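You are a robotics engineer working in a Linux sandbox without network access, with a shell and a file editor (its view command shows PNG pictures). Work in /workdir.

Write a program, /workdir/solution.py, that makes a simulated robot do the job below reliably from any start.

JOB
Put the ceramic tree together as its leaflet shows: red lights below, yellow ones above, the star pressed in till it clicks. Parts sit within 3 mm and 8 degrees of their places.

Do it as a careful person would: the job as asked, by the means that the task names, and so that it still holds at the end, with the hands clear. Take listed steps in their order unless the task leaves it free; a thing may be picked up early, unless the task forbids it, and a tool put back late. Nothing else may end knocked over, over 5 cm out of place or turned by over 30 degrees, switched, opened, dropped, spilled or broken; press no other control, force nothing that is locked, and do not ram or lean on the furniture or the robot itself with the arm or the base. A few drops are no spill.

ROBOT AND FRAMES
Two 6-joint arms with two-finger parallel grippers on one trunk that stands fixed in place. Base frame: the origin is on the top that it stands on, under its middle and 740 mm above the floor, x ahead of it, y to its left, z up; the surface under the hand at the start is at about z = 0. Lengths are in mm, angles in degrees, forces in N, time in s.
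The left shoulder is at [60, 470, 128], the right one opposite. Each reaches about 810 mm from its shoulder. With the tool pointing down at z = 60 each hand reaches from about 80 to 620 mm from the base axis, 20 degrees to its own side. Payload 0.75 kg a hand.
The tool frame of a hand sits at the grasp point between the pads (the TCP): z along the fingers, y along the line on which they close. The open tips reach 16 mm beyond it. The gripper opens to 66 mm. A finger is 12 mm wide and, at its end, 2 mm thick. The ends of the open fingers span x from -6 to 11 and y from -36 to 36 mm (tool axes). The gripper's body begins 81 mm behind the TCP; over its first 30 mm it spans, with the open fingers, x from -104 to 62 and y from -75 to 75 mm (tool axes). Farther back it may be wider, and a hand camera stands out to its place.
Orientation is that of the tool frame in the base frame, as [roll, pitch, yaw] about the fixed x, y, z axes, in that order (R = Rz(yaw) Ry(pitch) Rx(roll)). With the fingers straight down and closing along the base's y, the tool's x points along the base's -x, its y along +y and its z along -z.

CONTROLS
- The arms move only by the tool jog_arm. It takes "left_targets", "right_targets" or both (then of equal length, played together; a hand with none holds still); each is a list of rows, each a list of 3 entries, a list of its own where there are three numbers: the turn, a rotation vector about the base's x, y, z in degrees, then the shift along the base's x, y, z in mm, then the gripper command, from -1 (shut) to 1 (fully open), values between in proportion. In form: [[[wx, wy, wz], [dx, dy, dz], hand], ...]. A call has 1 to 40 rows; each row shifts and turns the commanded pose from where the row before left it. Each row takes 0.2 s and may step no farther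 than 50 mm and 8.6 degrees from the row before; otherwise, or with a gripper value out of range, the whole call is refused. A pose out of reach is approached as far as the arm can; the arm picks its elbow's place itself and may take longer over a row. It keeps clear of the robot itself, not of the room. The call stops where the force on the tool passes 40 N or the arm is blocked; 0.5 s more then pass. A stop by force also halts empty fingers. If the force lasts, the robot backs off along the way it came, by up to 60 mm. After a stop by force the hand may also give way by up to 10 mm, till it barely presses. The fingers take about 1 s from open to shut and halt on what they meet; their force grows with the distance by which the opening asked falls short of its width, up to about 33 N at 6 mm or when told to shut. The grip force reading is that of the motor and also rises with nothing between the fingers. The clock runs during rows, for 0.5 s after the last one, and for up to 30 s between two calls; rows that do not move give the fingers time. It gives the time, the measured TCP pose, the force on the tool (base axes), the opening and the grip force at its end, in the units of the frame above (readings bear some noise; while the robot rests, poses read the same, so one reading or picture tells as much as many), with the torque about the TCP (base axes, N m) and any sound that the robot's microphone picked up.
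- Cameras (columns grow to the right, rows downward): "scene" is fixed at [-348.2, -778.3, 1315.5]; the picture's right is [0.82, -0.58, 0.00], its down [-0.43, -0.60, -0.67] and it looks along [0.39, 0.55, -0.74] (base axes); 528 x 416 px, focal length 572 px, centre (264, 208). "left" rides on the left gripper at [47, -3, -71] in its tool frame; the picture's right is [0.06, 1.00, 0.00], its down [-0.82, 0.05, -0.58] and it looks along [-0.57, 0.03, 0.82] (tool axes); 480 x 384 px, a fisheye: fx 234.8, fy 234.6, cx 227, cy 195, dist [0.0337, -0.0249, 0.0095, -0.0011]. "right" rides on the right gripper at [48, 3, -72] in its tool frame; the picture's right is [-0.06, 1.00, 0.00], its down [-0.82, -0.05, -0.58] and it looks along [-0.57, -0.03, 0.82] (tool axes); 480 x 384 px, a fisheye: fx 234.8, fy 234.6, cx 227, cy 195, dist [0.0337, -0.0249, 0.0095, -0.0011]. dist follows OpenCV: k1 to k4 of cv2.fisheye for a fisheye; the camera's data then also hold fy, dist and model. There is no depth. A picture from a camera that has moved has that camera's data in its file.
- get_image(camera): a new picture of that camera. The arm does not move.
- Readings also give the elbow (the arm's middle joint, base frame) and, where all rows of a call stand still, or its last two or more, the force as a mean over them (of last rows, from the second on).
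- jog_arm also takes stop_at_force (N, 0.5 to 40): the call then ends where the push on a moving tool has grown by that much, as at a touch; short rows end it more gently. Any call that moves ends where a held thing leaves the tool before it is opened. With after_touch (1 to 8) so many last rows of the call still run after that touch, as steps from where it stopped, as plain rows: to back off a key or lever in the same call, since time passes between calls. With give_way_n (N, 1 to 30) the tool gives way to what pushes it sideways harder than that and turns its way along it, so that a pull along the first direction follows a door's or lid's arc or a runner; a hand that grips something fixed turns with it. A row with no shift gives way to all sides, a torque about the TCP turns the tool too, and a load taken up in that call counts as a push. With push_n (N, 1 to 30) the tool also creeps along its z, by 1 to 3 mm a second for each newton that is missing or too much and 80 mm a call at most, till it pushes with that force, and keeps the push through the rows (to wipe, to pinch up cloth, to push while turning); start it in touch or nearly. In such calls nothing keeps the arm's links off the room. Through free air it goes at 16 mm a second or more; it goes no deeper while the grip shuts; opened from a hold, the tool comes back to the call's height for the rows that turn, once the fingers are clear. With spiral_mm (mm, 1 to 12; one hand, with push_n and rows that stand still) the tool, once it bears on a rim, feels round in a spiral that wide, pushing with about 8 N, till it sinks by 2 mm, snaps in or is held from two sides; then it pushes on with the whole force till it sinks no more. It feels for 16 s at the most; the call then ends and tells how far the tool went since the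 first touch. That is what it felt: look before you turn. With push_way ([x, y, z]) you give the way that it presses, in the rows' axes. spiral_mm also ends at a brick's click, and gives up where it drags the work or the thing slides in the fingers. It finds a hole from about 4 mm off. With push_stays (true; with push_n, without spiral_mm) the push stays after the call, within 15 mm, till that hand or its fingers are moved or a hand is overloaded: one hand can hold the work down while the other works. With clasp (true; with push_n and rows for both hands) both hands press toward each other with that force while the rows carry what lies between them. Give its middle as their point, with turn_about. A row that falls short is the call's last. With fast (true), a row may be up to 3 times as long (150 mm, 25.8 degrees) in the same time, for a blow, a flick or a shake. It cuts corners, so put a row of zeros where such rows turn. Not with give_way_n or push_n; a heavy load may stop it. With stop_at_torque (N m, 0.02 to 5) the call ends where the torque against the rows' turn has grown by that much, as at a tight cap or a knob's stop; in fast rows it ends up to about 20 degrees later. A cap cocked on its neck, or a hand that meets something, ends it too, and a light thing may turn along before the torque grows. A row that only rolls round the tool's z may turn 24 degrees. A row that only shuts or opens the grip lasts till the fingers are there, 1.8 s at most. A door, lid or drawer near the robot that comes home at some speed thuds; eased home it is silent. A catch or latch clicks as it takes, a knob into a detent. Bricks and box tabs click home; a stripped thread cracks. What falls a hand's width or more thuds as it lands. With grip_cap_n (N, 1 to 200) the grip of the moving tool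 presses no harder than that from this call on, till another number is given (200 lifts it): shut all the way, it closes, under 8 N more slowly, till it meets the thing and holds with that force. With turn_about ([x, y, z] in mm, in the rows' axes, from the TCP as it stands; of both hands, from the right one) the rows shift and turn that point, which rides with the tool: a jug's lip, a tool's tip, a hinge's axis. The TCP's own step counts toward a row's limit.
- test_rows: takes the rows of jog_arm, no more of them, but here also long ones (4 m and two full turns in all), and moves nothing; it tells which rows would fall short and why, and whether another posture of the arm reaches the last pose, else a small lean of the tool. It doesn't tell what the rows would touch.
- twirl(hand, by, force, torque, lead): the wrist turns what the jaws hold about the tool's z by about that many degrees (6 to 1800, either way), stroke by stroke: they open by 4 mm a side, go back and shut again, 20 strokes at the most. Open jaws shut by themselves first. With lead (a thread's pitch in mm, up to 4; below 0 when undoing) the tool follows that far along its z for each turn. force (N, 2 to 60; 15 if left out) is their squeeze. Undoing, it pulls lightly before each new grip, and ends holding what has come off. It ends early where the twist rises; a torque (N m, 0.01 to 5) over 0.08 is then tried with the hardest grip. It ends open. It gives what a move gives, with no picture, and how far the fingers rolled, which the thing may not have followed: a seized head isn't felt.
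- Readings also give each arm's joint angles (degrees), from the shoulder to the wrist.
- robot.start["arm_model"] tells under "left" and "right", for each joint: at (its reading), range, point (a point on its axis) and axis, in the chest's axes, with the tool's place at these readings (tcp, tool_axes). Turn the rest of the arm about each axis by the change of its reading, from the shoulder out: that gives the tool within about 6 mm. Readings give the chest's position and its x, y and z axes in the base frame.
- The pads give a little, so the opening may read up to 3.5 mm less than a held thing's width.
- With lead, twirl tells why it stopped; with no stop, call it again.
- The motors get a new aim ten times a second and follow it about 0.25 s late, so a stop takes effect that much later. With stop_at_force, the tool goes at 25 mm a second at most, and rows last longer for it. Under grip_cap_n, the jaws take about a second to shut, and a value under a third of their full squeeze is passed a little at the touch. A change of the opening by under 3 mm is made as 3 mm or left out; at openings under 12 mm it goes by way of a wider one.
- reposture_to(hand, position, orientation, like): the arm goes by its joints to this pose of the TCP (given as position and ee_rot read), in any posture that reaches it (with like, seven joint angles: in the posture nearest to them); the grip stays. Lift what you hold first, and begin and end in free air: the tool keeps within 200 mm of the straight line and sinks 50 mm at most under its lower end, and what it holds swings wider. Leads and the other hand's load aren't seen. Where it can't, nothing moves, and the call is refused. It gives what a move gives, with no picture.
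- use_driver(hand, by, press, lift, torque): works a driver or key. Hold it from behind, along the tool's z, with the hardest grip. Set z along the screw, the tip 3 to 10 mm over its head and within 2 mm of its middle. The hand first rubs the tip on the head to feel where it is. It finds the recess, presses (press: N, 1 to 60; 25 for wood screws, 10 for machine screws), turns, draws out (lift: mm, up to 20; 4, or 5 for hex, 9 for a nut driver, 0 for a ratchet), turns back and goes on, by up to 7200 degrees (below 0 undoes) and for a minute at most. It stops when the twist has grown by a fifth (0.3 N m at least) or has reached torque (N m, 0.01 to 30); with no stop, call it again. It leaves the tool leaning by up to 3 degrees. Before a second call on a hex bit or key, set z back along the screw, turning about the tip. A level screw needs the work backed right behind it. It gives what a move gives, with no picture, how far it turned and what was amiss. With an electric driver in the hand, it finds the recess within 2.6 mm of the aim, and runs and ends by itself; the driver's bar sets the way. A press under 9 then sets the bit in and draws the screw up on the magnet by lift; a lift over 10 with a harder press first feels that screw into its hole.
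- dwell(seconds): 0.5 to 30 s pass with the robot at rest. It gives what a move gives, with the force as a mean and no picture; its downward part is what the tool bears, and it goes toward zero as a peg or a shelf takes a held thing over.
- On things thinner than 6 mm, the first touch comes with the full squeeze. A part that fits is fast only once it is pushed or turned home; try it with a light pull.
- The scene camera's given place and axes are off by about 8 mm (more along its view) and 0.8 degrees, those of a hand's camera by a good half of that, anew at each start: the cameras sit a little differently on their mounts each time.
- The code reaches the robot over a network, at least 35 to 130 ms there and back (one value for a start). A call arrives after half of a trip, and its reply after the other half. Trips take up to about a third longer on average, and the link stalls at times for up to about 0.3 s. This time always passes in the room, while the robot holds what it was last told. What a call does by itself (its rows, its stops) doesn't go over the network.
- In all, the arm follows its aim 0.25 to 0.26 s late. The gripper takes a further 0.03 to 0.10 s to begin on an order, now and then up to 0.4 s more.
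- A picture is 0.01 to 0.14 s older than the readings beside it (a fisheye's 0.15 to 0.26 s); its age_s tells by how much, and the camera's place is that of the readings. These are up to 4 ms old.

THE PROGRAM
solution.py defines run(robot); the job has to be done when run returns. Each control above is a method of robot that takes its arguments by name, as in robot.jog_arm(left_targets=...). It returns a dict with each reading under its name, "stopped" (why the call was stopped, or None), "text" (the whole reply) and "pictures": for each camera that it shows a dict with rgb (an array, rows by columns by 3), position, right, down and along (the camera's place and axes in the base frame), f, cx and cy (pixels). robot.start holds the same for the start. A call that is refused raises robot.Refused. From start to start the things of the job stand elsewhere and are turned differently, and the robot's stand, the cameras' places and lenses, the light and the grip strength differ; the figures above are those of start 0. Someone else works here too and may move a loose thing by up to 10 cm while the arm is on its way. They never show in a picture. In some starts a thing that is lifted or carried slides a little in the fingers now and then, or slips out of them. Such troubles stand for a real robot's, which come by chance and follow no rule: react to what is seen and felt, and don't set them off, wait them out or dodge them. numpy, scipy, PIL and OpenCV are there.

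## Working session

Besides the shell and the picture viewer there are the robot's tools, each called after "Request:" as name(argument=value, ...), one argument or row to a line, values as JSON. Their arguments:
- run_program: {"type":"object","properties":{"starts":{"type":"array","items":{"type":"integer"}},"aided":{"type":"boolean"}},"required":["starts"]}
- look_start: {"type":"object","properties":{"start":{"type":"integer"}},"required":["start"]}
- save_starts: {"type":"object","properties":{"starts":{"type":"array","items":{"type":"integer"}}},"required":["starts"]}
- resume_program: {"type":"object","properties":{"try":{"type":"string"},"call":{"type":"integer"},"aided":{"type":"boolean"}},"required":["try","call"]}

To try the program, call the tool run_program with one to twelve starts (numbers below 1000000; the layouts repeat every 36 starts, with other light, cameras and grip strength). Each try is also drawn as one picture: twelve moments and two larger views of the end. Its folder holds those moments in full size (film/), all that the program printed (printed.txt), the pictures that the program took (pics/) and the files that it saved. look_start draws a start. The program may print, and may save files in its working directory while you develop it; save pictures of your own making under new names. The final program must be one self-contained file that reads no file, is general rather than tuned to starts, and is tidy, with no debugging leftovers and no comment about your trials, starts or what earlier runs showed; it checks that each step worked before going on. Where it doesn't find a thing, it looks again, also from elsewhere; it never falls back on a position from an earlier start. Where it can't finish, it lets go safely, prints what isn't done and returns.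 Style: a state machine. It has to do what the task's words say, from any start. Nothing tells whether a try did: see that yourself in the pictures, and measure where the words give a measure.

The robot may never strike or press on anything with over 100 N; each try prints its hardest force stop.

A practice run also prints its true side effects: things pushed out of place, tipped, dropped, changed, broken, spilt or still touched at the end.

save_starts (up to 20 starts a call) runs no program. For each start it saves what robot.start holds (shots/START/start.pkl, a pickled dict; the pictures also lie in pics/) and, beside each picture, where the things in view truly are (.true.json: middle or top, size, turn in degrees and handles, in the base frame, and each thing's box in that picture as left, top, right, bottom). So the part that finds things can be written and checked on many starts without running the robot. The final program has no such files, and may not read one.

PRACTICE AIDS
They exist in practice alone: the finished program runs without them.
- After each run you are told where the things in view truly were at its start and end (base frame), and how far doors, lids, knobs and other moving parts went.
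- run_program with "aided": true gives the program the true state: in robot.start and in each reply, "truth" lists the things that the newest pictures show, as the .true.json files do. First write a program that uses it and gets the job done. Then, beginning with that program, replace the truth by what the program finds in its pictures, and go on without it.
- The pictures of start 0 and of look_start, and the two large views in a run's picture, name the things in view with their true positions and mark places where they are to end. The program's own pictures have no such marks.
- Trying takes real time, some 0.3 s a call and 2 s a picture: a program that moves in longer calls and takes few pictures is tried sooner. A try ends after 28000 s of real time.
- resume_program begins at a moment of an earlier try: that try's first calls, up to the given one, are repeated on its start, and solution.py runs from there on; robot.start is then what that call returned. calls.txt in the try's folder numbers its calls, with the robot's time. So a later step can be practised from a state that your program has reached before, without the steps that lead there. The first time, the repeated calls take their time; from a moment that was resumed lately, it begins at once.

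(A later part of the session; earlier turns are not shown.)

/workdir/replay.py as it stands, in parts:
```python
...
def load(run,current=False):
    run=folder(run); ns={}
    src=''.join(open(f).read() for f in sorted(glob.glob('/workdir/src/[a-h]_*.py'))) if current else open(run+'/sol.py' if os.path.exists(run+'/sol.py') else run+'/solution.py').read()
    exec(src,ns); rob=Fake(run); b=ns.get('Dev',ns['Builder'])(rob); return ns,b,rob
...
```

```bash
cd /workdir && cat src/h_job.py | head -280
```

```text
# --------------------------------------------------------------------------------------- job

class Step:
    """One place of the tree: which shape goes there, on which carrier, and where in the carrier's frame."""

    def __init__(self, shape, carrier, socket=None):
        self.shape, self.carrier, self.socket = shape, carrier, socket
        self.seat = shift(z=carrier.platform) if socket is None else shift(*socket) @ shift(z=-STEM_LENGTH)
        self.part, self.troubles, self.misses = None, 0, 0
        self.tried = []  # the tool's poses in which the step has failed


def leaflet_steps():
    return [Step(LARGE, BASE), *(Step(RED, LARGE, socket) for socket in LARGE.sockets),
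            Step(MEDIUM, LARGE), *(Step(YELLOW, MEDIUM, socket) for socket in MEDIUM.sockets),
            Step(SMALL, MEDIUM), Step(STAR, SMALL, SMALL.sockets[0])]


class Plan(NamedTuple):
    cost: float
    arm: Arm
    part: Part
    hold: np.ndarray
    direct: bool


class Builder:
    """The state machine. Every state is a method that returns the next state."""

    PARKING = {"left": (300, 500, 310), "right": (300, -500, 310)}
    SURVEY = {"right": [(300, -120, 280, 135, 5), (280, -130, 290, 0, 8), (370, -130, 290, 0, 30), (300, -40, 270, 65, 22)],
              "left": [(280, 170, 290, 0, 8), (370, 170, 290, 0, 30), (310, 130, 280, -125, 10),
                       (340, 330, 280, -165, 0), (280, 470, 290, 0, 8), (370, 470, 290, 0, 30)]}
    RETRY_RANGES = (0.0, 1.6, -1.8, 0.0, 3.2, -3.6)
    MOST_TROUBLES = 14

    def __init__(self, robot):
        self.robot, self.calibration, self.room = robot, Calibration(), Room()
        self.arms = {side: Arm(robot, side, self.calibration) for side in SHOULDERS}
        self.steps = leaflet_steps()
        self.arm, self.step, self.plan, self.first_view = self.arms["left"], self.steps[0], None, None
        self.surveyed, self.reviewed, self.clicked = False, True, False

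    def run(self):
        state = self.survey
        while state:
            try:
                state = state()
            except Trouble as trouble:
                print(f"{self.step.shape.name}: {trouble}")
                state = self.recover

    # ----- states

    def survey(self):
        """Look over the table with both hands, calibrate them, and note the parts and the clutter."""
        views = []
        for self.arm in self.arms.values():
            self.arm.bend_elbow()
        for side, other in (("left", "right"), ("right", "left")):
            self.park(self.arms[other])
            self.arm, own = self.arms[side], []
            for x, y, z, yaw, tilt in self.SURVEY[side]:
                self.travel(shift(x, y, z) @ hand_down(yaw, tilt))
                own.append(self.arm.look())
            self.arm.adjust_camera(own)
            views += own
        for shape, pose in calibrate(self.calibration, views).items():
            self.room.parts.append(Part(shape, pose))
        for view in views:
            self.room.note(view)
        self.surveyed = True
        return self.choose

    def choose(self):
        """Take up the first open step, and choose the part and the arm for it."""
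        step = next((step for step in self.steps if step.part is None), None)
        if self.step.troubles > self.MOST_TROUBLES:
            return self.finish
        if step is None and not self.clicked:
            self.step = self.steps[-1]
            return self.press
        if not self.reviewed and (step is None or step.socket is None):
            return self.review
        if step is None:
            return self.finish
        self.step = step
        if self.carrier is None or not self.room.loose(step.shape):
            return self.search
        if not self.carrier.squared:
            self.use(self.arms["left"])
            self.locate(self.carrier)
        plans = [plan for plan in map(self.plan_for, self.in_the_way()) if plan.arm]
        self.plan = min(plans or map(self.plan_for, self.room.loose(step.shape)), key=lambda plan: plan.cost)
        if self.plan.arm is None:
            self.use(self.arms["left" if self.plan.part.middle[1] > -100 else "right"])
            self.locate(self.plan.part)
            raise Trouble("no hand can bring it to its place")
        return self.inspect

    def search(self):
        """Look round the table from near by, till the missing part turns up."""
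        shape = self.step.carrier if self.carrier is None else self.step.shape
        places = [np.array([x, y, 15.0]) for x in (130, 300, 470) for y in range(-220, 700, 170)]
        self.room.false_places.clear()
        self.step.troubles += 1
        while places and self.step.troubles <= self.MOST_TROUBLES:
            places.sort(key=lambda place: -length(place - self.arm.tool[:3, 3]))
            place = places.pop()
            self.use(self.arms["left" if place[1] > -100 else "right"])
            self.travel(Planner(self.room).viewpoint(self.arm, place[None], 240 + 20 * (self.step.troubles % 5)))
            view = self.look()
            fit = find_scalloped(view, shape) if isinstance(shape, Scalloped) else None
            if fit:
                self.room.parts.append(Part(shape, upright(fit.pose, 0)))
            if fit or self.room.loose(shape):
                return self.choose
        self.step.troubles += 4
        raise Trouble(f"found no {shape.name}")

    def inspect(self):
        """Measure the chosen part from near by, and plan anew with what was seen."""
        arm, part = self.use(self.plan.arm), self.plan.part
        try:
            self.first_view = self.locate(part)
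        except Gone:
            return self.choose
        self.plan = self.plan_for(part)
        return self.grasp if self.plan.arm is arm else self.choose

    def grasp(self):
        arm, part, grip = self.arm, self.plan.part, self.plan.part.shape.grip
        self.travel(shift(z=HOVER) @ part.pose @ self.plan.hold)
        if not self.confirm(part, [self.first_view, self.look()]):
            raise Trouble(f"the {part.shape.name} is not where it was")
        tool = part.pose @ self.plan.hold
        arm.set_opening(grip.width + grip.spare)
        arm.approach(shift(z=28) @ tool, PADS, (5,), across=1.5)
        arm.approach(shift(z=4) @ tool, PADS, (8, 4), across=1.0)
        if arm.lower(tool, PADS, stride=5, firmness=5) > 3:
            raise Trouble("the fingers met something on the way down")
        arm.set_opening(0)
        if not -4 < arm.opening - grip.width < 2.5:
            raise Trouble(f"the fingers closed to {arm.opening:.0f} mm")
        in_hand = inverse(arm.tool) @ part.pose
        part.in_hand = shift(y=-carry(in_hand, part.shape.middle)[1]) @ in_hand
        arm.load = part
        self.room.bare |= self.room.ground_of(part)
        arm.rise(HOVER)
        self.look(fit_new_load)
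        return self.deliver

    def deliver(self):
        """Decide whether the held part goes to the tree or to a stop on the table."""
        if self.arm.load.askew or not self.plan_for(self.arm.load).direct:
            return self.set_down
        return self.stack if self.step.socket is None else self.insert

    def set_down(self):
        arm, part = self.arm, self.arm.load
        planner, held = Planner(self.room), (inverse(part.in_hand)[None], np.zeros(1))
        _, _, rest = min((planner.relay(arm, taker, part, self.seats_for(part), *held) for taker in self.arms.values()),
                         key=lambda option: option[0])
        if rest is None:
            raise Trouble("there is no room to set it down")
        self.travel(shift(z=HOVER) @ rest @ inverse(part.in_hand))
        self.look()
        tool, foot = rest @ inverse(part.in_hand), part.in_hand[:3, 3]
        arm.approach(shift(z=5) @ tool, foot, (8, 4), across=2)
        arm.lower(shift(z=-8) @ tool, foot, stride=2, firmness=2.5)
        self.let_go()
        part.pose, part.seen_from = shift(z=rest[2, 3] - part.pose[2, 3]) @ part.pose, 0.0
        part.set_downs += 1
        if part.set_downs > 2:
            raise Trouble("it has been set down again")
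        return self.choose

    def stack(self):
        """Lower the held tier on to its carrier's tenon; the small tier does not show which way it fits."""
        arm, part = self.arm, self.arm.load
        self.locate(self.carrier)
        for _ in range(1 if part.shape.square else 2):
            seat = self.best_seat()
            self.travel(shift(z=HOVER) @ seat @ inverse(part.in_hand))
            self.look()
            tool, foot = seat @ inverse(part.in_hand), part.in_hand[:3, 3]
            arm.approach(shift(z=TENON_HEIGHT + 3) @ tool, foot, (9, 5, 2), across=0.6)
            above = arm.lower(shift(z=-6) @ tool, foot, stride=4, firmness=4) - 6
            if abs(above) < 3.5:
                self.let_go()
                return self.check
            arm.rise(HOVER - above)
            if not part.shape.square:
                part.in_hand = part.in_hand @ turn(2, 45)
        raise Trouble(f"it came to rest {above:.0f} mm above its seat")

    def insert(self):
        """Put the held peg's stem into its socket, and watch that the tier does not tip under it."""
        arm, part, carrier, step = self.arm, self.arm.load, self.carrier, self.step
        on_carrier = self.hover_over_socket()
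        seat, socket = carrier.pose @ on_carrier, carry(carrier.pose, step.socket)
        sight = unit(socket - (seat @ inverse(part.in_hand) @ arm.mount)[:3, 3])
        range_error = part.shape.range_error + arm.range_error
        seat = shift(*-sight * (range_error + self.RETRY_RANGES[step.misses % len(self.RETRY_RANGES)])) @ seat
        tool, tip = seat @ inverse(part.in_hand), part.in_hand[:3, 3]
        arm.approach(shift(z=STEM_LENGTH + 2.5) @ tool, tip, (8, 5.5, 3, 1.3), across=0.45)
        for depth in (4, 7.5):
            arm.lower(shift(z=STEM_LENGTH - depth) @ tool, tip, stride=8, firmness=6)
            moved = socket_shift(self.look(fit_load if part.shape is STAR else None), carrier.shape, carrier.pose, step.socket)
            held = arm.tool @ part.in_hand
            NOTES.append(f'[in {STEM_LENGTH - (held - seat)[2, 3]:.1f} moved {moved if moved is None else moved.round(1)}]')
            if moved is None or -moved[2] > 0.45 * depth or (held - seat)[2, 3] - moved[2] > STEM_LENGTH - 0.5 * depth:
                step.misses += 1
                step.tried.append(tool)
                arm.ease_up(depth + 4)
                raise Trouble("the stem missed the socket")
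        NOTES.append(f'[slope {length(sight[:2]) / -sight[2]:.1f} range {range_error:.1f} seen {(socket + moved - held[:3, 3])[:2] @ sight[:2] / (sight[:2] @ sight[:2]):.1f}]')
        arm.range_error += 0.6 * (socket + moved - held[:3, 3] - range_error * sight)[:2] @ sight[:2]
        self.let_go()
        return self.check

    def check(self):
        """See that the part stays in its seat."""
        part, view = self.plan.part, self.look()
        if isinstance(part.shape, Peg):
            part.pose, self.reviewed = self.nearest_seat(part.pose), False
            NOTES.append(f'[share {colour_share(view, part.shape, part.pose):.2f}]')
            if self.missing([part], view):
                self.room.parts.remove(part)
                raise Trouble("it has not stayed in its socket")
        else:
            if not self.confirm(part, [view]):
                self.locate(part)
            gap = twist(inverse(self.nearest_seat(part.pose)) @ part.pose)
            NOTES.append(f'[gap {gap.round(1)}]')
            if length(gap[:3]) > 6 or length(gap[3:]) > 8:
                raise Trouble("it is not in its seat")
        self.step.part, part.mounted, part.squared = part, True, True
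        return self.choose

    def press(self):
        """Press the star home, with a fingertip on each side of its top, till it clicks."""
        star, planner = self.step.part, Planner(self.room, without=self.step.part)
        tilts = np.tile((0, 12, 25), 2)
        holds = shift(z=STAR_SHOULDER) @ hand_down(np.repeat((90, 270), 3), tilts) @ shift(*-FINGERTIPS)
        costs = {arm: planner.cost(arm, star.pose @ holds, hand_points(20)) + (tilts / 15) ** 2 + (arm is not self.arm)
                 + strain(arm.joints_for(shift(z=25) @ star.pose @ holds)) for arm in self.arms.values()}
        arm = self.use(min(costs, key=lambda arm: costs[arm].min()))
        hold, self.reviewed = holds[costs[arm].argmin()], False
        if self.missing([star], self.locate(self.carrier)):
            self.step.troubles += 1
            return self.review
        self.travel(shift(z=35) @ star.pose @ hold)
        fit = refit([self.look()], STAR, star.pose)
        NOTES.append(f'[star fit {fit and (fit.pose - star.pose)[:3, 3].round(1)} cost {costs[arm].min():.1f}]')
        tool, clicks = (fit.pose if fit else star.pose) @ hold, arm.clicks
        arm.set_opening(20)
        try:
            arm.approach(shift(z=18) @ tool, FINGERTIPS, (5,), across=1.2)
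            arm.approach(shift(z=4) @ tool, FINGERTIPS, (5, 2), across=0.8)
            for depth in np.arange(-1, 18, 1.5):
                if arm.clicks == clicks:
                    arm.step_to(carry(tool, FINGERTIPS) - (0, 0, depth), FINGERTIPS, trust=0)
                    NOTES.append(f'{depth}:{(carry(arm.tool, FINGERTIPS) - carry(tool, FINGERTIPS))[2]:.1f}/{self.robot.log[-1][2][arm.side + "_wrist_force"][2]:.0f}')
        finally:
            self.clicked = arm.clicks > clicks
        if not self.clicked:
            raise Trouble("it has not clicked")
        arm.rise(40)
        arm.set_opening(Arm.FULL_OPENING)
        return self.choose

    def review(self):
        """Look the tree over, and take up again any step whose peg is gone."""
        done = [step for step in self.steps if step.part]
        self.use(self.arms["left"])
        view = self.locate([step.part for step in done if step.socket is None][-1])
        missing = self.missing([step.part for step in done if step.socket is not None], view)
```

```bash
cd /workdir && cat src/h_job.py | tail -n +281; cat rec.py; cat sm.sh tr.sh
```

```text
        for step in done:
            if step.part in missing:
                print(f"a {step.shape.name} is missing from the tree")
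                self.room.parts.remove(step.part)
                step.part, step.troubles = None, step.troubles + 3
                self.clicked &= step.shape is not STAR
        self.reviewed = True
        return self.choose

    def recover(self):
        """Get the hand clear, find out whether it still holds its part, and go on from there."""
        self.step.troubles += 1
        arm, part = self.arm, self.plan and self.plan.part
        if part:
            part.failures += 1
        try:
            if arm.load and arm.opening < arm.load.shape.grip.width - 5:
                print(f"the {arm.load.shape.name} has slipped out of the fingers")
                self.room.parts.remove(arm.load)
                arm.load = None
            if arm.load is None and arm.grip == -1:
                arm.set_opening(arm.opening + 10)
            arm.rise(np.clip(300 - arm.tool[2, 3], 0, 30))
            if arm.load is None:
                arm.set_opening(Arm.FULL_OPENING)
        except Trouble as trouble:
            print(f"while backing off: {trouble}")
        if self.step.troubles > self.MOST_TROUBLES:
            return self.give_up
        if not self.surveyed:
            return self.survey
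        return self.deliver if arm.load else self.choose

    def give_up(self):
        """Leave a held part on the table, or else on whatever is under the hand."""
        arm = self.arm
        for way_out in (self.set_down, self.lower_load):
            try:
                if arm.load:
                    way_out()
            except Trouble as trouble:
                print(f"while letting go: {trouble}")
        return self.finish

    def finish(self):
        try:
            self.arm.set_opening(Arm.FULL_OPENING)
            self.arm.load = None
            self.park(self.arm)
        except Trouble as trouble:
            print(f"while clearing the hand: {trouble}")
        undone = [f"{step.shape.name} not in place" for step in self.steps if step.part is None]
        if not self.clicked:
            undone.append("star not pressed in")
        print(f"Not done: {', '.join(undone)}." if undone else "The tree is put together.")

    # ----- planning

    @property
    def carrier(self):
        return self.room.part(self.step.carrier)

    def in_the_way(self):
        """The loose parts that would be caught under the large tier, while that is not yet on the base."""
        if self.step.shape is not LARGE:
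            return []
        return [part for part in self.room.parts if part.shape not in (BASE, LARGE) and part.failures < 4 and length(
            (carry(part.pose, part.shape.hull) - self.carrier.pose[:3, 3])[:, :2]).min() < LARGE.radius + 8]

    def seats(self):
        """The poses that the step's part may have on the tree."""
        turns = np.arange(0, 360, 15 if self.step.shape in (RED, YELLOW) else 90)
        return self.carrier.pose @ self.step.seat @ turn(2, turns)

    def seats_for(self, part):
        """The step's seats; for a part whose turn has not come, poses above them."""
        return self.seats() if part.shape is self.step.shape else shift(z=120) @ self.seats()

    def nearest_seat(self, pose):
        return min(self.seats(), key=lambda seat: abs(wrap(heading(seat[:, 0]) - heading(pose[:, 0]))))

    def best_seat(self):
        arm, seats, hold = self.arm, self.seats(), inverse(self.arm.load.in_hand)
        costs = Planner(self.room).mounting(arm, arm.load.shape, seats, hold[None])[:, 0]
        if costs.min() > Planner.WORST_COST:
            raise Trouble("its place is out of reach")
        for tool in self.step.tried:
            costs += 3 * np.exp(-(length(twist(inverse(tool) @ seats @ hold)[:, 3:]) / 40) ** 2)
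        return seats[np.argmin(costs + np.abs(arm.joints_for(seats @ hold) - arm.joints).max(1) / 200)]

    def plan_for(self, part):
        """The cheapest way to bring the part to the tree or, if its turn has not come, out of the way."""
        planner, seats = Planner(self.room, without=part), self.seats_for(part)
        if part.in_hand is None:
            picks = {arm: planner.pick(arm, part) for arm in self.arms.values()}
            picks = {arm: pick for arm, pick in picks.items() if len(pick[0])}
        else:
            picks = {self.arm: (inverse(part.in_hand)[None], np.zeros(1))}
        plans = [Plan(planner.WORST_COST, None, part, None, False)]
        for arm, pick in picks.items() if part.shape is self.step.shape else ():
            cost, hold = planner.direct(arm, part, seats, *pick)
            plans.append(Plan(cost, arm, part, hold, True))
        relay_cost = planner.RELAY_COST * (1 + part.set_downs)
        if min(plan.cost for plan in plans) > relay_cost + 1:
            for arm, pick in picks.items():
                for taker in self.arms.values():
                    cost, hold, _ = planner.relay(arm, taker, part, seats, *pick)
                    plans.append(Plan(cost + relay_cost, arm, part, hold, False))
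        plan = min(plans, key=lambda plan: plan.cost)
        return plan._replace(cost=plan.cost + part.failures if plan.arm else np.inf)

    # ----- moving

    def use(self, arm):
        """Go on with this arm, once the other is out of its way."""
        if arm is not self.arm:
            self.park(self.arm)
        self.arm = arm
        return arm

    def park(self, arm):
        self.arm = arm
        self.travel(shift(*self.PARKING[arm.side]) @ hand_down(0, 8))

    def travel(self, tool):
        self.arm.follow(Planner(self.room).way(self.arm, tool))

    def hover_over_socket(self):
        """Bring the held peg close over its socket and measure the tier there; return the seat on that tier."""
        arm, part, carrier = self.arm, self.arm.load, self.carrier
        seat = self.best_seat()
        on_carrier = inverse(carrier.pose) @ seat
        self.travel(shift(z=STEM_LENGTH + HOVER) @ seat @ inverse(part.in_hand))
        if not self.confirm(carrier, [self.look()]):
            self.locate(carrier)
            self.travel(shift(z=STEM_LENGTH + HOVER) @ carrier.pose @ on_carrier @ inverse(part.in_hand))
        tool = carrier.pose @ on_carrier @ inverse(part.in_hand)
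        arm.approach(shift(z=STEM_LENGTH + 14) @ tool, part.in_hand[:3, 3], (4,), across=1.5)
        if not self.confirm(carrier, [self.look()]):
            self.step.tried.append(tool)
            raise Trouble(f"cannot make out the {carrier.shape.name} under it")
        return on_carrier

    def lower_load(self):
        part = self.arm.load
        table = carry(self.arm.tool @ part.in_hand, part.shape.hull)[:, 2].min()
        self.arm.lower(shift(z=-table - 5) @ self.arm.tool, PADS, stride=6, firmness=3)
        self.let_go()

    def let_go(self):
        arm, part = self.arm, self.arm.load
        part.pose, part.in_hand, part.askew, arm.load = arm.tool @ part.in_hand, None, False, None
        arm.set_opening(part.shape.grip.width + part.shape.grip.spare)
        arm.rise(HOVER)
        arm.set_opening(Arm.FULL_OPENING)

    # ----- looking

    def look(self, measure_load=fit_load):
        """Take a picture; measure the load in it, and note what it shows of the table."""
        view, load = self.arm.look(), self.arm.load
        if load and self.arm.opening < load.shape.grip.width - 5:
            raise Trouble("the hand is empty")
        if load and measure_load and not load.askew:
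            before, in_hand = load.in_hand, measure_load(view, load.shape, load.in_hand)
            load.askew = in_hand is None
            if load.askew:
                raise Trouble("cannot tell how it lies in the fingers")
            load.in_hand = in_hand
            if length(twist(inverse(before) @ in_hand)[3:]) > 7:
                raise Trouble("it has swung in the fingers")
            view.develop()
        self.room.note(view)
        return view

    def move(self, part, pose):
        """Take note of a part's new pose; the whole tree goes with a mounted part."""
        change = pose @ inverse(part.pose)
        for other in self.room.parts:
            if other is part or part.mounted and other.mounted:
                other.pose = change @ other.pose
        part.seen_from = 0.0
        if isinstance(part.shape, Peg):
            self.room.merge(part)

    def confirm(self, part, views):
        """Measure the part anew; tell whether it is still about where it was."""
        fit = refit(views, part.shape, part.pose) if part in self.room.parts else None
        if fit:
            self.move(part, fit.pose)
        return fit is not None

    def locate(self, part):
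        """Look at the part, from new sides if need be, till its pose is certain; return that view."""
        shape, earlier = part.shape, []
        while len(earlier) < 5 and part in self.room.parts:
            points = carry(part.pose, np.concatenate(shape.pieces[:2])[::4])
            distance = (150 + shape.radius) * (1 + 0.15 * len(earlier))
            earlier.append(Planner(self.room).viewpoint(self.arm, points, distance, earlier))
            self.travel(earlier[-1])
            view = self.look()
            fit = refit([view], shape, part.pose)
            if fit is None:
                fit = find_again(view, shape, part.pose)
                part.squared &= fit is None or (part.mounted and shape is not BASE)
            if fit and part in self.room.parts:
                square = fit.pose if part.squared or isinstance(shape, Peg) else squared_up(fit)
                self.move(part, fit.pose if square is None else square)
                if square is not None:
                    part.squared = True
                    return view
        if part.mounted:
            raise Trouble(f"cannot make out the {shape.name}")
        self.room.discard(part)
        raise Gone(f"the {shape.name} is no longer where it was")

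    def missing(self, pegs, view):
        """The pegs that show in their sockets neither in this view nor in three more, each from another side."""
        missing, earlier = [], []
        while True:
            unseen = [peg for peg in pegs if colour_share(view, peg.shape, peg.pose) < 0.5]
            earlier = earlier if unseen[:1] == pegs[:1] else []
            if len(earlier) == 3:
                missing.append(unseen.pop(0))
                earlier = []
            pegs = unseen
            if not pegs:
                return missing
            points = carry(pegs[0].pose, pegs[0].shape.pieces[0][::8])
            earlier.append(Planner(self.room).viewpoint(self.arm, points, 190, earlier))
            self.travel(earlier[-1])
            view = self.look()


def run(robot):
    Builder(robot).run()


# ---- development only
import pickle, time, traceback, sys
class Rec:
    def __init__(s, robot):
        s.robot, s.start, s.Refused, s.log = robot, robot.start, robot.Refused, []
    def __getattr__(s, name):
        def call(**kw):
            try: r = getattr(s.robot, name)(**kw)
            except s.robot.Refused as e:
                s.log.append((name, kw, str(e))); raise
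            r2 = dict(r)
            if r.get('pictures'):
                r2['pictures'] = {k: dict(p, rgb=cv2.imencode('.png', np.asarray(p['rgb']))[1]) for k, p in r['pictures'].items()}
            if r.get('heard'): NOTES.append(f"<{len(s.log) + 1} {r['heard']}>")
            s.log.append((name, kw, r2)); return r
        return call
def traced(builder, rec):
    for name in STATES:
        def wrap_(f, name=name):
            def g():
                t = time.process_time(); r = None
                try:
                    r = f(); return r
                except Trouble as e:
                    NOTES.append(f'!! {str(e)[:70]}'); raise
                finally:
                    arm = builder.arm
                    TRACE.append(f'{len(rec.log):4d} {name:9s} {builder.step.shape.name:12s} {arm.side} cpu {time.process_time()-t:.1f} cost {builder.plan.cost if builder.plan else 0:.1f} at {np.round(arm.tool[:3,3])} ' + ' '.join(NOTES)); NOTES.clear()
            return g
        if hasattr(builder, name): setattr(builder, name, wrap_(getattr(builder, name)))
    old = builder.look
    def look(*a, **k):
        load = builder.arm.load; before = load and load.in_hand
        v = old(*a, **k)
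        VIEWS.append(dict(call=len(rec.log), by=sys._getframe(1).f_code.co_name, side=v.arm.side, joints=v.joints, opening=v.opening, load=load and load.shape.name, before=before,
                          in_hand=load and load.in_hand, step=builder.steps.index(builder.step), parts=[(p.shape.name, p.pose.copy(), p.mounted) for p in builder.room.parts if p.in_hand is None]))
        return v
    builder.look = look
STATES = 'survey choose search inspect grasp deliver set_down stack insert press check recover finish review give_up'.split()
TRACE, NOTES, VIEWS = [], [], []
def run(robot):
    rec = Rec(robot); b = globals().get('Dev', Builder)(rec); traced(b, rec)
    try: b.run()
    except Exception: traceback.print_exc(); print(traceback.format_exc()[-1500:])
    finally:
        pickle.dump((rec.start, rec.log), open('rec.pkl', 'wb')); open('trace.txt', 'w').write('\n'.join(TRACE) + '\n')
        pickle.dump(dict(views=VIEWS, errors=b.calibration.errors, arms={s: (a.mount, a.white_balance) for s, a in b.arms.items()},
                         room=(b.room.bare, b.room.timber)), open('views.pkl', 'wb'))
#!/bin/bash
# sm.sh runs: troubles, risks and odd insertions
for r in "$@"; do echo "== $r"; grep -E '!!|risk|<[0-9]+ thud|search|set_down' runs/$r/trace.txt | sed -E 's/cpu [0-9.]* //; s/ +/ /g; s/\[gap \[[-0. ]*\]\]//; s/ light//; s/ tier//; s/\. / /g; s/\.\]/]/g; s/the (left|right) arm stopped: stopped in //' | cut -c1-170; grep -o 'slope [0-9.]* range [-0-9.]* seen [-0-9.]*' runs/$r/trace.txt | awk '{printf "%s:%s/%s ",$2,$4,$6}'; echo; done
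#!/bin/bash
# tr.sh run from to [pattern]
grep -v -E '^ +[0-9]+ (choose|deliver)' runs/$1/trace.txt | grep -E "^ *[0-9]+ [a-z]" | awk -v a=$2 -v b=$3 '$1>=a && $1<=b' | grep -E "${4:-.}" | sed -E 's/cpu [0-9.]* //; s/ +/ /g; s/\[gap \[[-0. ]*\]\]//; s/ light//; s/ tier//' | cut -c1-200
```

```bash
cd /workdir && cat src/c_vision.py src/d_finding.py
```

```text
# ------------------------------------------------------------------------------------ vision

WOOD = np.array([1.0, 0.79, 0.58])


def sample(image, pixels):
    flat = np.asarray(pixels, np.float32).reshape(-1, np.shape(pixels)[-2], 2)
    values = cv2.remap(image, flat[..., 0], flat[..., 1], cv2.INTER_LINEAR, borderMode=cv2.BORDER_REPLICATE)
    return values.reshape(np.shape(pixels)[:-1] + image.shape[2:])


def blur(image, sigma):
    return cv2.GaussianBlur(image.astype(np.float32), (0, 0), sigma)


def disc(radius):
    return cv2.getStructuringElement(cv2.MORPH_ELLIPSE, (2 * radius + 1,) * 2)


def grow(mask, pixels):
    return (cv2.dilate if pixels > 0 else cv2.erode)(mask.astype(np.uint8), disc(abs(pixels))) > 0


class Lens:
    """A hand camera's fisheye."""

    def __init__(self, picture):
        self.size = picture["rgb"].shape[:2]
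        self.focal = np.array([picture["f"], picture["fy"]])
        self.centre = np.array([picture["cx"], picture["cy"]]) - 0.5
        self.terms = np.r_[picture["dist"][::-1], 1]
        self.pixels = np.stack(np.mgrid[:self.size[0], :self.size[1]][::-1], -1)
        self.dark_corners = length(self.pixels - self.centre) > 1.08 * picture["f"]

    def project(self, points):
        off_axis = length(points[..., :2]) + 1e-9
        angle = np.minimum(np.arctan2(off_axis, points[..., 2]), 1.5)
        scale = angle * np.polyval(self.terms, angle * angle) / off_axis
        return self.centre + self.focal * points[..., :2] * scale[..., None]

    def ray(self, pixels):
        flat = (np.asarray(pixels, float) - self.centre) / self.focal
        angle = reach = length(flat) + 1e-9
        for _ in range(6):
            angle = reach / np.polyval(self.terms, angle * angle)
        return np.concatenate([flat * (np.sin(angle) / reach)[..., None], np.cos(angle)[..., None]], -1)

    def silhouette(self, shape, pose):
        """Mask of a shape whose pose is given in the camera's frame."""
        mask = np.zeros(self.size, np.uint8)
        for piece in shape.pieces:
            corners = np.round(self.project(carry(pose, piece)) * 8).astype(np.int32)
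            cv2.fillConvexPoly(mask, cv2.convexHull(corners), 1, shift=3)
        return mask > 0

    def behind_fingers(self, mount, opening):
        """Mask of what the hand itself hides."""
        mask = self.dark_corners.astype(np.uint8)
        height, width = self.size
        mask[height - 45:] = 1
        lines = Fingers(opening).lines
        outline = np.concatenate([between(*line, 5) for line in lines[:3]])
        for mirror, border in ((1, width), (-1, 0)):
            edge = self.project(carry(inverse(mount), outline * [1, mirror, 1]))
            closing = [(border, edge[-1, 1] - 4), (border, height), (edge[0, 0], height)]
            cv2.fillPoly(mask, [np.round(np.r_[edge, closing]).astype(np.int32)], 1)
        return grow(mask, 2)

    def shows(self, pixels, mask):
        inside = ((pixels > 4) & (pixels < np.array(self.size[::-1]) - 5)).all(-1)
        return inside & (sample(mask.astype(np.float32), pixels) < 0.1)


class View:
    """A hand camera's picture, with the arm's state at that moment."""

    def __init__(self, arm, raw):
        self.arm, self.lens, self.joints, self.opening, self.raw = arm, arm.lens, arm.joints, arm.opening, raw
        self.develop()

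    def develop(self):
        """Balance the colours, and mask the hand and its load."""
        arm = self.arm
        self.rgb = (self.raw * arm.white_balance).astype(np.float32)
        red, green, blue = np.moveaxis(self.rgb, -1, 0)
        self.channels = {"dark": -red, "blue": blue.copy(), "white": 1.7 * blue - red,
                         "warm": red - 1.7 * blue, "ruddy": red - 1.27 * green}
        self.hand_mask = self.lens.behind_fingers(arm.mount, self.opening)
        self.mask = self.hand_mask | arm.behind_load()

    @property
    def tool(self):
        return self.arm.tool_at(self.joints)

    @property
    def camera(self):
        return self.tool @ self.arm.mount

    def project(self, points):
        return self.lens.project(carry(inverse(self.camera), points))

    def on_level(self, pixels, z):
        """Where the pixels' rays meet the level z."""
        camera = self.camera
        rays = self.lens.ray(pixels) @ camera[:3, :3].T
        return camera[:3, 3] + rays * ((z - camera[2, 3]) / np.minimum(rays[..., 2], -0.05))[..., None]

    def shows(self, pixels):
        return self.lens.shows(pixels, self.mask)

    def silhouette(self, shape, pose):
        return self.lens.silhouette(shape, inverse(self.camera) @ pose)

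    def colour(self, name):
        """Mask of the pixels that have this colour."""
        red, green, blue = np.moveaxis(blur(self.rgb, 0.8) + 4, -1, 0)
        return ~self.mask & {
            "green": lambda: (green > 1.15 * red) & (green > 1.18 * blue),
            "white": lambda: (blue > 0.71 * red) & (green < 1.12 * red) & (red > 85),
            "wood": lambda: (blue < 0.71 * red) & (blue > 0.36 * red) & (green < red) & (green > 0.55 * red),
            "table": lambda: (blue < 0.68 * red) & (blue > 0.46 * red) & (green < 0.9 * red) & (green > 0.735 * red),
            "timber": lambda: (blue < 0.6 * red) & (blue > 0.3 * red) & (green < 0.735 * red),
            "red": lambda: (green < 0.52 * red) & (red > 55),
            "yellow": lambda: (blue < 0.5 * green) & (blue < 0.36 * red) & (green > 0.52 * red) & (red > 55),
        }[name]()


def find_edges(view, shape, pixels, normals, reach):
    """How far along their normals the shape's edges lie from the pixels, and which were found."""
    steps = np.arange(-reach - 5, reach + 5.01, 0.5)
    along = normals[:, ::-1] * [1, -1]
    image = view.channels[shape.channel]
    profiles = np.mean([sample(image, (pixels + along * aside)[:, None] + normals[:, None] * steps[:, None])
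                        for aside in (-0.8, 0, 0.8)], 0)
    if shape.look == "ridge":
        response = -9 * gaussian_filter1d(profiles, 3, axis=1, order=2)
    else:
        response = -2 * gaussian_filter1d(profiles, 1.6, axis=1, order=1)
        if shape.look == "either":
            response = np.abs(response)
    if shape.channel == "dark":
        response = response * 75 / (25 - np.roll(profiles, 5, axis=1))
    before, here, after = response[:, :-2], response[:, 1:-1], response[:, 2:]
    steps = steps[1:-1]
    peaks = (here >= before) & (here > after) & (here > 6) & (np.abs(steps) <= reach)
    merit = np.where(peaks, here * np.exp(-(steps / reach / 1.3) ** 2), 0)
    best = np.arange(len(pixels)), merit.argmax(1)
    bend = np.minimum(before[best] - 2 * here[best] + after[best], -1e-6)
    return steps[best[1]] + 0.25 * (before[best] - after[best]) / bend, peaks[best]


class Fit:
    """A shape fitted to the edges in one view or in several; the last one is the main view.

    `slack` says how far the guess may be off, along and about three axes through the shape's middle:
    the base's, turned by `axes`. `mask` is what counts as hidden, if not the hand and its load.
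    `quality` is the share of the edges in sight that were found where the fitted pose has them.
    """

    def __init__(self, views, shape, guess, slack, reaches=(8, 5, 3, 2), mask=None, axes=np.eye(4)):
        views = views if isinstance(views, list) else [views]
        self.view, self.shape, self.mask = views[-1], shape, mask
        self.information = np.zeros((6, 6))
        cameras = [inverse(view.camera) for view in views]
        start = shift(*carry(guess, shape.middle)) @ axes
        back = inverse(start) @ guess
        step, weights = np.zeros(6), np.diag(1 / np.square(slack, dtype=float))
        probes = 0.01 * np.eye(7, 6, -1)

        def errors(steps):
            return np.concatenate([
                ((view.lens.project(carry(camera @ start @ nudge(steps) @ back, points)) - targets) * normals).sum(-1)
                for view, camera, (points, normals, targets) in zip(views, cameras, found)], -1)

        for reach in reaches:
            found = [self.measure(view, camera @ start @ nudge(step) @ back, reach) for view, camera in zip(views, cameras)]
            count = len(found[-1][0])
            if count < 10:
                break
            for _ in range(3):
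                error, *probed = errors(step + probes)
                slopes = (probed - error) / 0.01
                trust = 1 / (1 + (error / (0.25 * reach)) ** 2) / (0.3 ** 2 * max(1, count / 20))
                self.information = slopes * trust @ slopes.T
                step = step - np.linalg.solve(self.information + weights, slopes * trust @ error + weights @ step)
        self.quality = (np.abs(errors(step)[-count:]) < 1.0).sum() / self.in_sight if count >= 10 else 0.0
        self.pose = start @ nudge(step) @ back
        self.in_camera = cameras[-1] @ self.pose
        own_axes = np.kron(np.eye(2), (nudge(step) @ back)[:3, :3])
        self.information = own_axes.T @ self.information @ own_axes

    def measure(self, view, pose, reach):
        """The shape's edge points that were found in the view, with their normals and their pixels."""
        points, tangents = self.shape.edges(inverse(pose)[:3, 3])
        pixels = view.lens.project(carry(pose, points))
        along = unit(view.lens.project(carry(pose, points + 0.1 * tangents)) - pixels)
        normals = along[:, ::-1] * [1, -1]
        shown = view.lens.shows(pixels, view.mask if self.mask is None else self.mask)
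        offsets, found = find_edges(view, self.shape, pixels, normals, reach)
        found &= shown
        self.in_sight, self.share_seen = shown.sum(), shown.mean()
        return points[found], normals[found], (pixels + normals * offsets[:, None])[found]


# ----------------------------------------------------------------------------- finding parts

CELL = 3.0
CELLS = np.stack(np.meshgrid(np.arange(-90, 720, CELL), np.arange(-510, 780, CELL), indexing="ij"), -1)


def from_above(view, z, *masks):
    """Which cells of the level z the view shows, and the masks laid out on these cells."""
    pixels = view.project(np.dstack([CELLS, np.full(CELLS.shape[:2], z)]))
    seen = view.shows(pixels)
    return [seen] + [seen & (sample(mask.astype(np.float32), pixels) > 0.5) for mask in masks]


def share_within(cells, inner, outer):
    """For every cell, the share of set cells in a ring around it."""
    reach = int(outer / CELL)
    distance = CELL * np.hypot(*np.mgrid[-reach:reach + 1, -reach:reach + 1])
    kernel = ((distance >= inner) & (distance <= outer)).astype(np.float32)
    return cv2.filter2D(cells.astype(np.float32), -1, kernel / kernel.sum(), borderType=cv2.BORDER_CONSTANT)


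def fit_any_scallop(view, shape, place, slack):
    """The best fit near this place, whichever way the scallops point."""
    fits = [Fit(view, shape, place @ turn(2, yaw), slack, (9, 6, 4, 2, 2))
            for yaw in np.arange(4) * 90 / shape.count]
    return max(fits, key=lambda fit: fit.quality)


def find_scalloped(view, shape, z=0.0):
    """Fit of the base or of a tier that stands at the height z somewhere in the view, or None."""
    colour = view.colour("white") if shape is BASE else grow(grow(view.colour("green"), 5), -4)
    seen, coloured = from_above(view, z + 12, colour)
    disc, halo = (0, 0.9 * shape.radius), (1.1 * shape.radius, 1.1 * shape.radius + 15)
    inside, outside = (share_within(coloured, *zone) / (share_within(seen, *zone) + 1e-3) for zone in (disc, halo))
    score = (inside - outside) * (share_within(seen, *disc) > 0.55)
    for _ in range(3):
        if score.max() < 0.45:
            break
        peak = CELLS[np.unravel_index(score.argmax(), score.shape)]
        around = length(CELLS - peak) < shape.radius
        x, y = CELLS[around & (score > score.max() - 0.03)].mean(0)
        fit = fit_any_scallop(view, shape, shift(x, y, z), (8, 8, 12, 2, 2, 6))
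        if fit.quality > (0.9 if shape is BASE else 0.78):
            return fit
        score[around] = 0
    return None


def hole_contrast(view, place):
    """How clearly the view shows a socket's dark hole in the plane of this pose and near it."""
    pitch, margin = 0.25, 16
    steps = pitch * np.arange(-margin - 8, margin + 9)
    plane = np.dstack([*np.meshgrid(steps, steps, indexing="ij"), np.zeros((len(steps),) * 2)])
    pixels = view.project(carry(place, plane))
    seen = view.shows(pixels).astype(np.float32)
    shade = np.log(sample(view.rgb, pixels)[..., 1] + 30)
    distance = pitch * np.hypot(*np.mgrid[-margin:margin + 1, -margin:margin + 1])
    means, shares = [], []
    for inner, outer in ((0, 2.4), (2.8, 4.0)):
        kernel = np.clip((outer - distance) / pitch, 0, 1) * (distance >= inner)
        share, total = (cv2.matchTemplate(image, (kernel / kernel.sum()).astype(np.float32), cv2.TM_CCORR)
                        for image in (seen, shade * seen))
        means.append(total / (share + 1e-6))
        shares.append(share)
    return ((means[1] - means[0]) * (np.minimum(*shares) > 0.8)).max()


def tenon_contrast(view, pose):
    """How strongly the picture shows the base's square tenon at this pose."""
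    across = np.arange(-3, 3.01, 0.5)
    side = np.dstack(np.broadcast_arrays(TENON_WIDTH / 2 + across[:, None], np.linspace(-12, 12, 13), BASE.height))
    contrasts = []
    for yaw in range(0, 360, 90):
        pixels = view.project(carry(pose @ turn(2, yaw), side))
        if view.shows(pixels).all():
            profile = np.median(np.diff(sample(view.rgb, pixels)[..., 2], axis=0), axis=1)
            contrasts.append(np.sqrt(np.abs(profile).sum()))
    return np.mean(contrasts) / 5 if len(contrasts) > 1 else 0.0


def squared_up(fit):
    """The fitted pose, turned by whole scallops till its x lies across a face of the tenon; None if unclear."""
    view, shape = fit.view, fit.shape
    if shape is SMALL:
        return fit.pose
    poses = [fit.pose @ turn(2, yaw) for yaw in np.arange(0, 89, 360 / shape.count)]
    if shape is BASE:
        scores = [tenon_contrast(view, pose) for pose in poses]
    else:
        scores = [np.mean([hole_contrast(view, pose @ shift(*socket)) for socket in shape.sockets]) for pose in poses]
    second, best = np.sort(scores)[-2:]
    return poses[np.argmax(scores)] if best > 1.4 * second + 0.05 else None


def centroid(mask):
    moments = cv2.moments(mask.astype(np.uint8), True)
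    return np.array([moments["m10"], moments["m01"]]) / max(moments["m00"], 1)


def peg_blobs(view, shape):
    """Masks of the blobs on wood that have about this peg's colour and size, each with its place."""
    count, labels, stats, middles = cv2.connectedComponentsWithStats(view.colour(shape.colour).astype(np.uint8))
    wood = view.colour("wood")
    for label in range(1, count):
        place = view.on_level(middles[label], 7 if shape is STAR else 17)
        distance = length(place - view.camera[:3, 3])
        area = stats[label, cv2.CC_STAT_AREA] * (distance / view.lens.focal[0]) ** 2
        if distance < 560 and shape.area[0] < area < shape.area[1]:
            blob = labels == label
            surround = grow(blob, 5) & ~grow(blob, 2)
            if wood[surround].mean() > 0.55:
                yield blob, place


def resting_guesses(view, shape, blob, place):
    """The peg's resting poses, standing or lying, with the best match to the blob first."""
    rests = [turn(2, yaw) @ shape.lying for yaw in range(0, 360, 12)] + [np.eye(4)] * (shape is not STAR)
    guesses = []
    for rest in rests:
        middle = carry(rest, shape.middle)
        pose = shift(*(place - middle)[:2]) @ rest
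        for _ in range(2):
            outline = view.silhouette(shape, pose) & ~view.mask
            seen, drawn = view.on_level(np.array([[centroid(blob), centroid(outline)]]), middle[2])[0]
            pose = shift(*seen - drawn) @ pose
        guesses.append(((outline & blob).sum() / (outline | blob).sum(), pose))
    return [pose for _, pose in sorted(guesses, key=lambda guess: -guess[0])]


def fit_peg(view, shape, blob, place):
    """The best fit of a resting peg to this blob."""
    fits = [Fit(view, shape, pose, (3, 3, 0.5, 0.5, 0.5, 8), (7, 5, 3, 2))
            for pose in resting_guesses(view, shape, blob, place)[:8]]
    return max(fits, key=lambda fit: fit.quality)


def convincing(fit):
    return fit.quality > (0.65 if fit.shape is STAR else 0.72)


def refit(views, shape, pose):
    """Fit of a part that is still within a few millimetres of this pose, or None."""
    if isinstance(shape, Scalloped):
        fit = Fit(views[-1], shape, upright(pose), (4, 4, 2, 0.5, 0.5, 4))
    else:
        if len(views) > 1:
            raised = Fit(views, shape, pose, (3, 3, 5, 0.5, 0.5, 6), (9, 6, 4, 2)).pose
            pose = raised if raised[2, 3] - pose[2, 3] > 3 else pose
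        fit = Fit(views[-1], shape, pose, (2, 2, 0.3, 0.5, 0.5, 6))
    return fit if convincing(fit) else None


def find_again(view, shape, pose):
    """Fit of a part that has been moved from this pose, turned as little from it as its shape allows; or None."""
    if isinstance(shape, Peg):
        fits = [fit_peg(view, shape, blob, place) for blob, place in peg_blobs(view, shape)
                if length(place - carry(pose, shape.middle)) < 25]
        return max(filter(convincing, fits), key=lambda fit: fit.quality, default=None)
    fit = find_scalloped(view, shape, pose[2, 3])
    return fit and refit([view], shape, upright(turned_like(fit, pose), pose[2, 3]))


def turned_like(fit, pose):
    """The fitted pose, turned by whole scallops to head most nearly as this pose does."""
    gap = heading(pose[:, 0]) - heading(fit.pose[:, 0])
    return fit.pose @ turn(2, gap - wrap(gap, 360 / fit.shape.count))


def fit_new_load(view, shape, in_hand):
    """The pose in the tool's frame of a part that has just been lifted, which is about this one.

    One picture hardly tells how far off the part is. So it is taken to have kept its height and its lean.
    """
    before = view.tool @ in_hand
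    fit = Fit(view, shape, before, (1.5, 0.7, 0.45, 1.5, 0.5, 2.5), mask=view.hand_mask,
              axes=turn(2, heading(view.tool[:, 1]) - 90))
    if convincing(fit) and length(carry(fit.pose - before, shape.middle)) < 2.5:
        return inverse(view.tool) @ fit.pose
    return fit_load(view, shape, in_hand, play=4)


def fit_load(view, shape, in_hand, play=1):
    """The held part's pose in the tool's frame: this one, unless it has clearly slid along its axis or swung.

    Every part can swing about the line between the pads; the star, held by two points, can also cant.
    The answer is None where no pose agrees with the view.
    """
    tool, mask = view.tool, view.hand_mask
    grip = tool @ shift(*PADS) @ turn(1, heading(in_hand[[2, 0], 2]))
    held = inverse(grip) @ tool @ in_hand
    cants = turn(0, (6, -6, 12, -12, 18, -18) if shape is STAR else ())
    trials = (((0, 4, -4, -8), [np.eye(4)], (0.1, 0.3, 3, 1, 0.2, 1.5), 0.06),
              ((0, -5), [*turn(1, (0, 8, -8, 16, -16)), *cants], (0.7, 0.7, 3, 2, 3, 2.5), 0.15),
              ((0, -6), turn(1, np.r_[24:70:9, -24:-70:-9]), (2, 0.7, 3, 1.5, 5, 2.5), 0.35))
    chosen, quality = in_hand, Fit(view, shape, tool @ in_hand, np.full(6, 0.02), (2,), mask).quality
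    for slides, swings, slack, gain in trials:
        if quality + gain < 1:
            best = max((Fit(view, shape, grip @ swing @ held @ shift(z=slide), np.multiply(slack, (play, play, 1, 1, 1, 1)),
                            (6, 4, 3, 2), mask, shift(*-grip[:3, 3]) @ grip)
                        for slide in slides for swing in swings), key=lambda fit: fit.quality)
            if best.quality > max(quality + gain, 0.5 + 0.55 * gain):
                chosen, quality = inverse(tool) @ best.pose, best.quality
    return chosen if quality > 0.22 else None


def socket_shift(view, shape, pose, socket):
    """How far this socket lies from its place, as it does where a push on its rim tips the tier; or None."""
    hinge = pose @ turn(2, heading(socket)) @ shift(TENON_WIDTH / 2 + 8)
    fits = [Fit(view, shape, hinge @ turn(1, angle) @ inverse(hinge) @ pose, (1, 1, 1, 3, 3, 1), (6, 4, 2, 2))
            for angle in (0, 3, 6, 10)]
    fit = max(fits, key=lambda fit: fit.quality)
    return carry(fit.pose - pose, socket) if fit.quality > 0.5 else None


def colour_share(view, shape, pose):
    """The share of a peg's top that has the peg's colour in the view; 0 where the hand hides it."""
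    outline = grow(view.silhouette(shape, pose), -1)
    return (outline & view.colour(shape.colour)).sum() / max((outline & ~view.mask).sum(), 0.5 * outline.sum(), 1)


def calibrate(calibration, views):
    """Calibrate the arms on the base and the tiers that these views show; return the poses of those."""
    landmarks, used = [], set()
    for view in views * 2:
        for shape in (BASE, LARGE, MEDIUM, SMALL):
            fit = None if (view, shape) in used else find_scalloped(view, shape)
            if fit is None:
                continue
            used.add((view, shape))
            middle = shift(*shape.middle)
            known = [index for other, index in landmarks if other is shape
                     and length((calibration.landmarks[index] - fit.pose)[:2, 3]) < 45]
            index = known[-1] if known else calibration.add_landmark(upright(fit.pose, 0) @ middle)
            landmarks.append((shape, index))
            fit = Fit(view, shape, turned_like(fit, calibration.landmarks[index]), (9, 9, 9, 5, 5, 5), (3, 2))
            calibration.add_sighting(view.arm.side, view.joints, index, view.arm.mount @ fit.in_camera @ middle,
                                     fit.information)
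            calibration.solve()
    return {shape: upright(calibration.landmarks[index], 0) for shape, index in sorted(landmarks, key=landmarks.count)}
```

```bash
cd /workdir && cat x3.py c3.py plan36.py; python3 - <<'E'
import pickle
s,log=pickle.load(open('runs/023_start20/rec.pkl','rb'))
n=0
for i,(name,kw,r) in enumerate(log):
    if isinstance(r,dict) and 'out of reach' in r.get('text',''):
        print(i,r.keys()); print(r['text'][:900]); n+=1
        if n>0: break
E
```

```text
class Dev(Builder):
    def survey(self):
        arm=self.arms['left']; self.park(self.arms['right']); self.park(arm); out=[]
        dice=np.random.default_rng(1); t0=time.time()
        while len(out)<700:
            yaw,tilt,roll,z,bearing=dice.uniform(-180,180),dice.uniform(-45,55),dice.choice([0,0,0,1])*dice.uniform(-25,25),dice.choice([18,28,28,50,85,130,180,230]),dice.uniform(-75,15)
            S=shift(60,470)@turn(2,bearing); R=hand_down(yaw,tilt)@turn(0,roll)
            far=S@shift(340,0,z)@R; q=backward('left',far)
            if not np.isfinite(strain(q)): continue
            poses=list(forward('left',between(arm.aim,q,9)))+[S@shift(r,0,z)@R for r in range(330,50,-10)]
            rows=[[twist(b@inverse(a))[3:].round(2).tolist(),(b-a)[:3,3].round(2).tolist(),-0.33] for a,b in zip(poses,poses[1:])]
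            try: r=self.robot.robot.test_rows(left_targets=rows)
            except self.robot.Refused as e: r={'text':'refused '+str(e)}
            out.append(((yaw,tilt,roll,z,bearing),r['text']))
            if len(out)<4: print(out[-1], list(r))
        pickle.dump(out,open('probe.pkl','wb'))
from c1 import *
Q=D[:,6:12]; el,wr,T=links('left',Q)
for t in [t for _,t in out if 'joint 5' in t or "can't" in t][:3]: print(t[-170:])
sh=[float(re.search(r'short by ([\d.]+)',t)[1]) for _,t in out if 'body' in t]; print(np.percentile(sh,[0,10,50,90,100]))
def clear(x,T,K,all=False):
    sp=x[:3*K].reshape(K,3); C=np.r_[sp,sp*[1,-1,1]]
    W=carry(T,C)-[60,470,0]; d=[]
    for cx,r,h in x[3*K:].reshape(-1,3):
        a,b=length(W[...,:2]-[cx,0])-r,W[...,2]-h; d.append(np.hypot(np.maximum(a,0),np.maximum(b,0))+np.minimum(np.maximum(a,b),0))
    return np.array(d) if all else np.min(d,axis=(0,2))
m=D[:,3]<100; dice=np.random.default_rng(0)
for K,init in ((5,[(5,35,12),(0,50,-30),(55,10,-85),(0,75,-90),(-90,0,-110)]),(7,[(5,35,12),(0,50,-30),(55,10,-85),(0,75,-90),(-90,0,-110),(-30,30,-150),(30,30,-150)])):
    best=None
    for trial in range(14):
        x0=np.r_[np.ravel(init),0,130,20,0,100,90,0,70,160]; x1=x0+dice.normal(0,10,len(x0))*(trial>0)
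        f=lambda x:np.r_[clear(x,T[m],K),(x-x0)*0.03]
        r=least_squares(f,x1,loss='soft_l1',f_scale=2,max_nfev=60)
        if best is None or r.cost<best.cost: best=r
    e=clear(best.x,T[m],K); print(K,best.cost,np.percentile(e,[0,1,5,50,95,99,100]).round(1)); print(best.x[:3*K].reshape(K,3).round(),best.x[3*K:].round())
    a=clear(best.x,T[m],K,True); w=a.transpose(1,0,2).reshape(m.sum(),-1).argmin(1); print(collections.Counter(zip((w//(2*K)).tolist(),(w%K).tolist())))
    print([round(np.median(e[(D[m,4]>b)&(D[m,4]<b+10)]),1) for b in range(-75,15,10)])
from dev import *
import json,time
SH={'tree base':BASE,'large tree tier':LARGE,'medium tree tier':MEDIUM,'small tree tier':SMALL,'red peg light':RED,'yellow peg light':YELLOW,'star':STAR}
class R:
    Refused=ValueError
def things(s):
    T={}
    for f in glob.glob(f'shots/{s}/pics/*.true.json'):
        for t in json.load(open(f))['things']: T[t['name'],tuple(t['centre'])]=t
    return list(T.values())
def build(s,rng):
    r=R(); r.start=pickle.load(open(f'shots/{s}/start.pkl','rb')); b=Builder(r); room=b.room; room.bare[:]=True
    x=CELLS[...,0]; foot=max(560,max(t['centre'][0]+t['size'][0]/2+25 for t in things(s) if t['name'] in SH)); room.bare[x>foot]=False; room.bare[x<-40]=False
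    for t in things(s):
        c=t['centre']; n=t['name']
        if n in SH:
            sh=SH[n]
            if sh is STAR or t['tilt']>45: p=turn(2,rng.uniform(0,360))@sh.lying; p=shift(*(c-carry(p,sh.middle))[:2])@p
            else: p=shift(c[0],c[1],0)@turn(2,t['yaw'])
            room.parts.append(Part(sh,p)); room.parts[-1].squared=True
        elif 'leaflet' not in n:
            a,bb=t['size'][:2]; P=carry(shift(*c)@turn(2,t['yaw']),[(i*a/2,j*bb/2,0) for i in(-1,1) for j in(-1,1)]); f=grow(footprint(P),2); room.bare[f]=False
            if t['size'][2]<30: room.timber[f]=True
    return b
if __name__=='__main__':
  for s in map(int,sys.argv[1:]):
    b=build(s,np.random.default_rng(s)); out=[]; t0=time.time()
    for st in b.steps:
        b.step=st; L=b.room.loose(st.shape)
        if not L: out.append('-'); continue
        for hop in range(6):
            plans=[p for p in map(b.plan_for,b.in_the_way()) if p.arm]
            pl=min(plans or map(b.plan_for,b.room.loose(st.shape)),key=lambda p:p.cost)
            if pl.arm is None: out.append(st.shape.name[0]+':INF'); break
            b.arm=pl.arm; part=pl.part; tilt=180-lean(part.pose@pl.hold); part.in_hand=inverse(pl.hold); b.arm.load=part; p2=b.plan_for(part)
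            if not p2.direct:
                P=Planner(b.room); held=(pl.hold[None],np.zeros(1))
                _,_,rest=min((P.relay(b.arm,tk,part,b.seats_for(part),*held) for tk in b.arms.values()),key=lambda o:o[0]); part.pose=rest; part.set_downs+=1
                out.append(f'[{part.shape.name[:3]}{pl.arm.side[0]}{tilt:.0f}/{pl.cost:.0f}]')
            else: out.append(f'{st.shape.name[0]}{"R" if pl.arm.side=="right" else ""}{tilt:.0f}'+(f'/{pl.cost:.0f}' if pl.cost>5.5 else '')); seat=b.best_seat()
            part.in_hand=None; b.arm.load=None
            if p2.direct: break
        pl.part.pose=b.seats()[0]; pl.part.mounted=True
    print(s,' '.join(out),flush=True)
174 dict_keys(['stopped', 'text', 'clock', 'left_position', 'left_ee_rot', 'left_wrist_force', 'left_moment', 'left_opening', 'left_finger_force', 'left_joint angles', 'left_elbow', 'left hand out of reach, approached as far as the arm can', 'right_position', 'right_ee_rot', 'right_wrist_force', 'right_moment', 'right_opening', 'right_finger_force', 'right_joint angles', 'right_elbow', "left joints allow a turn about the tool's z of", 'chest position', 'chest axes', 'truth', 'pictures'])
clock: 325.4
left_position: [186.2, 391.3, 53.3]
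left_ee_rot: [-179.2, 12.8, 166.2]
left_wrist_force: [0.6, 0.0, 2.9]
left_moment: [0.05, 0.15, 0.03]
left_opening: 22.6
left_finger_force: 0.0
left_joint angles: [38.1, -42.3, 0.0, 160.5, -5.9, 49.9, 27.5]
left_elbow: [-63.9, 567.0, 390.2]
left hand out of reach, approached as far as the arm can: row 1 (row 1: the arm would meet the robot's body; short by 3.0 mm and 0.0 degrees)
right_position: [295.5, -500.2, 312.1]
right_ee_rot: [179.3, 6.6, 179.7]
right_wrist_force: [-0.1, 0.0, 0.8]
right_moment: [0.01, 0.01, 0.0]
right_opening: 66.0
right_finger_force: 0.0
right_joint angles: [-8.7, -24.9, 0.0, 98.4, 1.7, 100.1, -8.1]
right_elbow: [-12.1, -458.8, 425.0]
left joints allow a turn about the tool's z of: [30.0, 0.0]
chest position: [0.1, -0.1, 128.1]
chest axes: [[1.0, 0.0, 0.0], [0.0, 1.0, 0.0], [0.0, 0.0, 1.0]]
```

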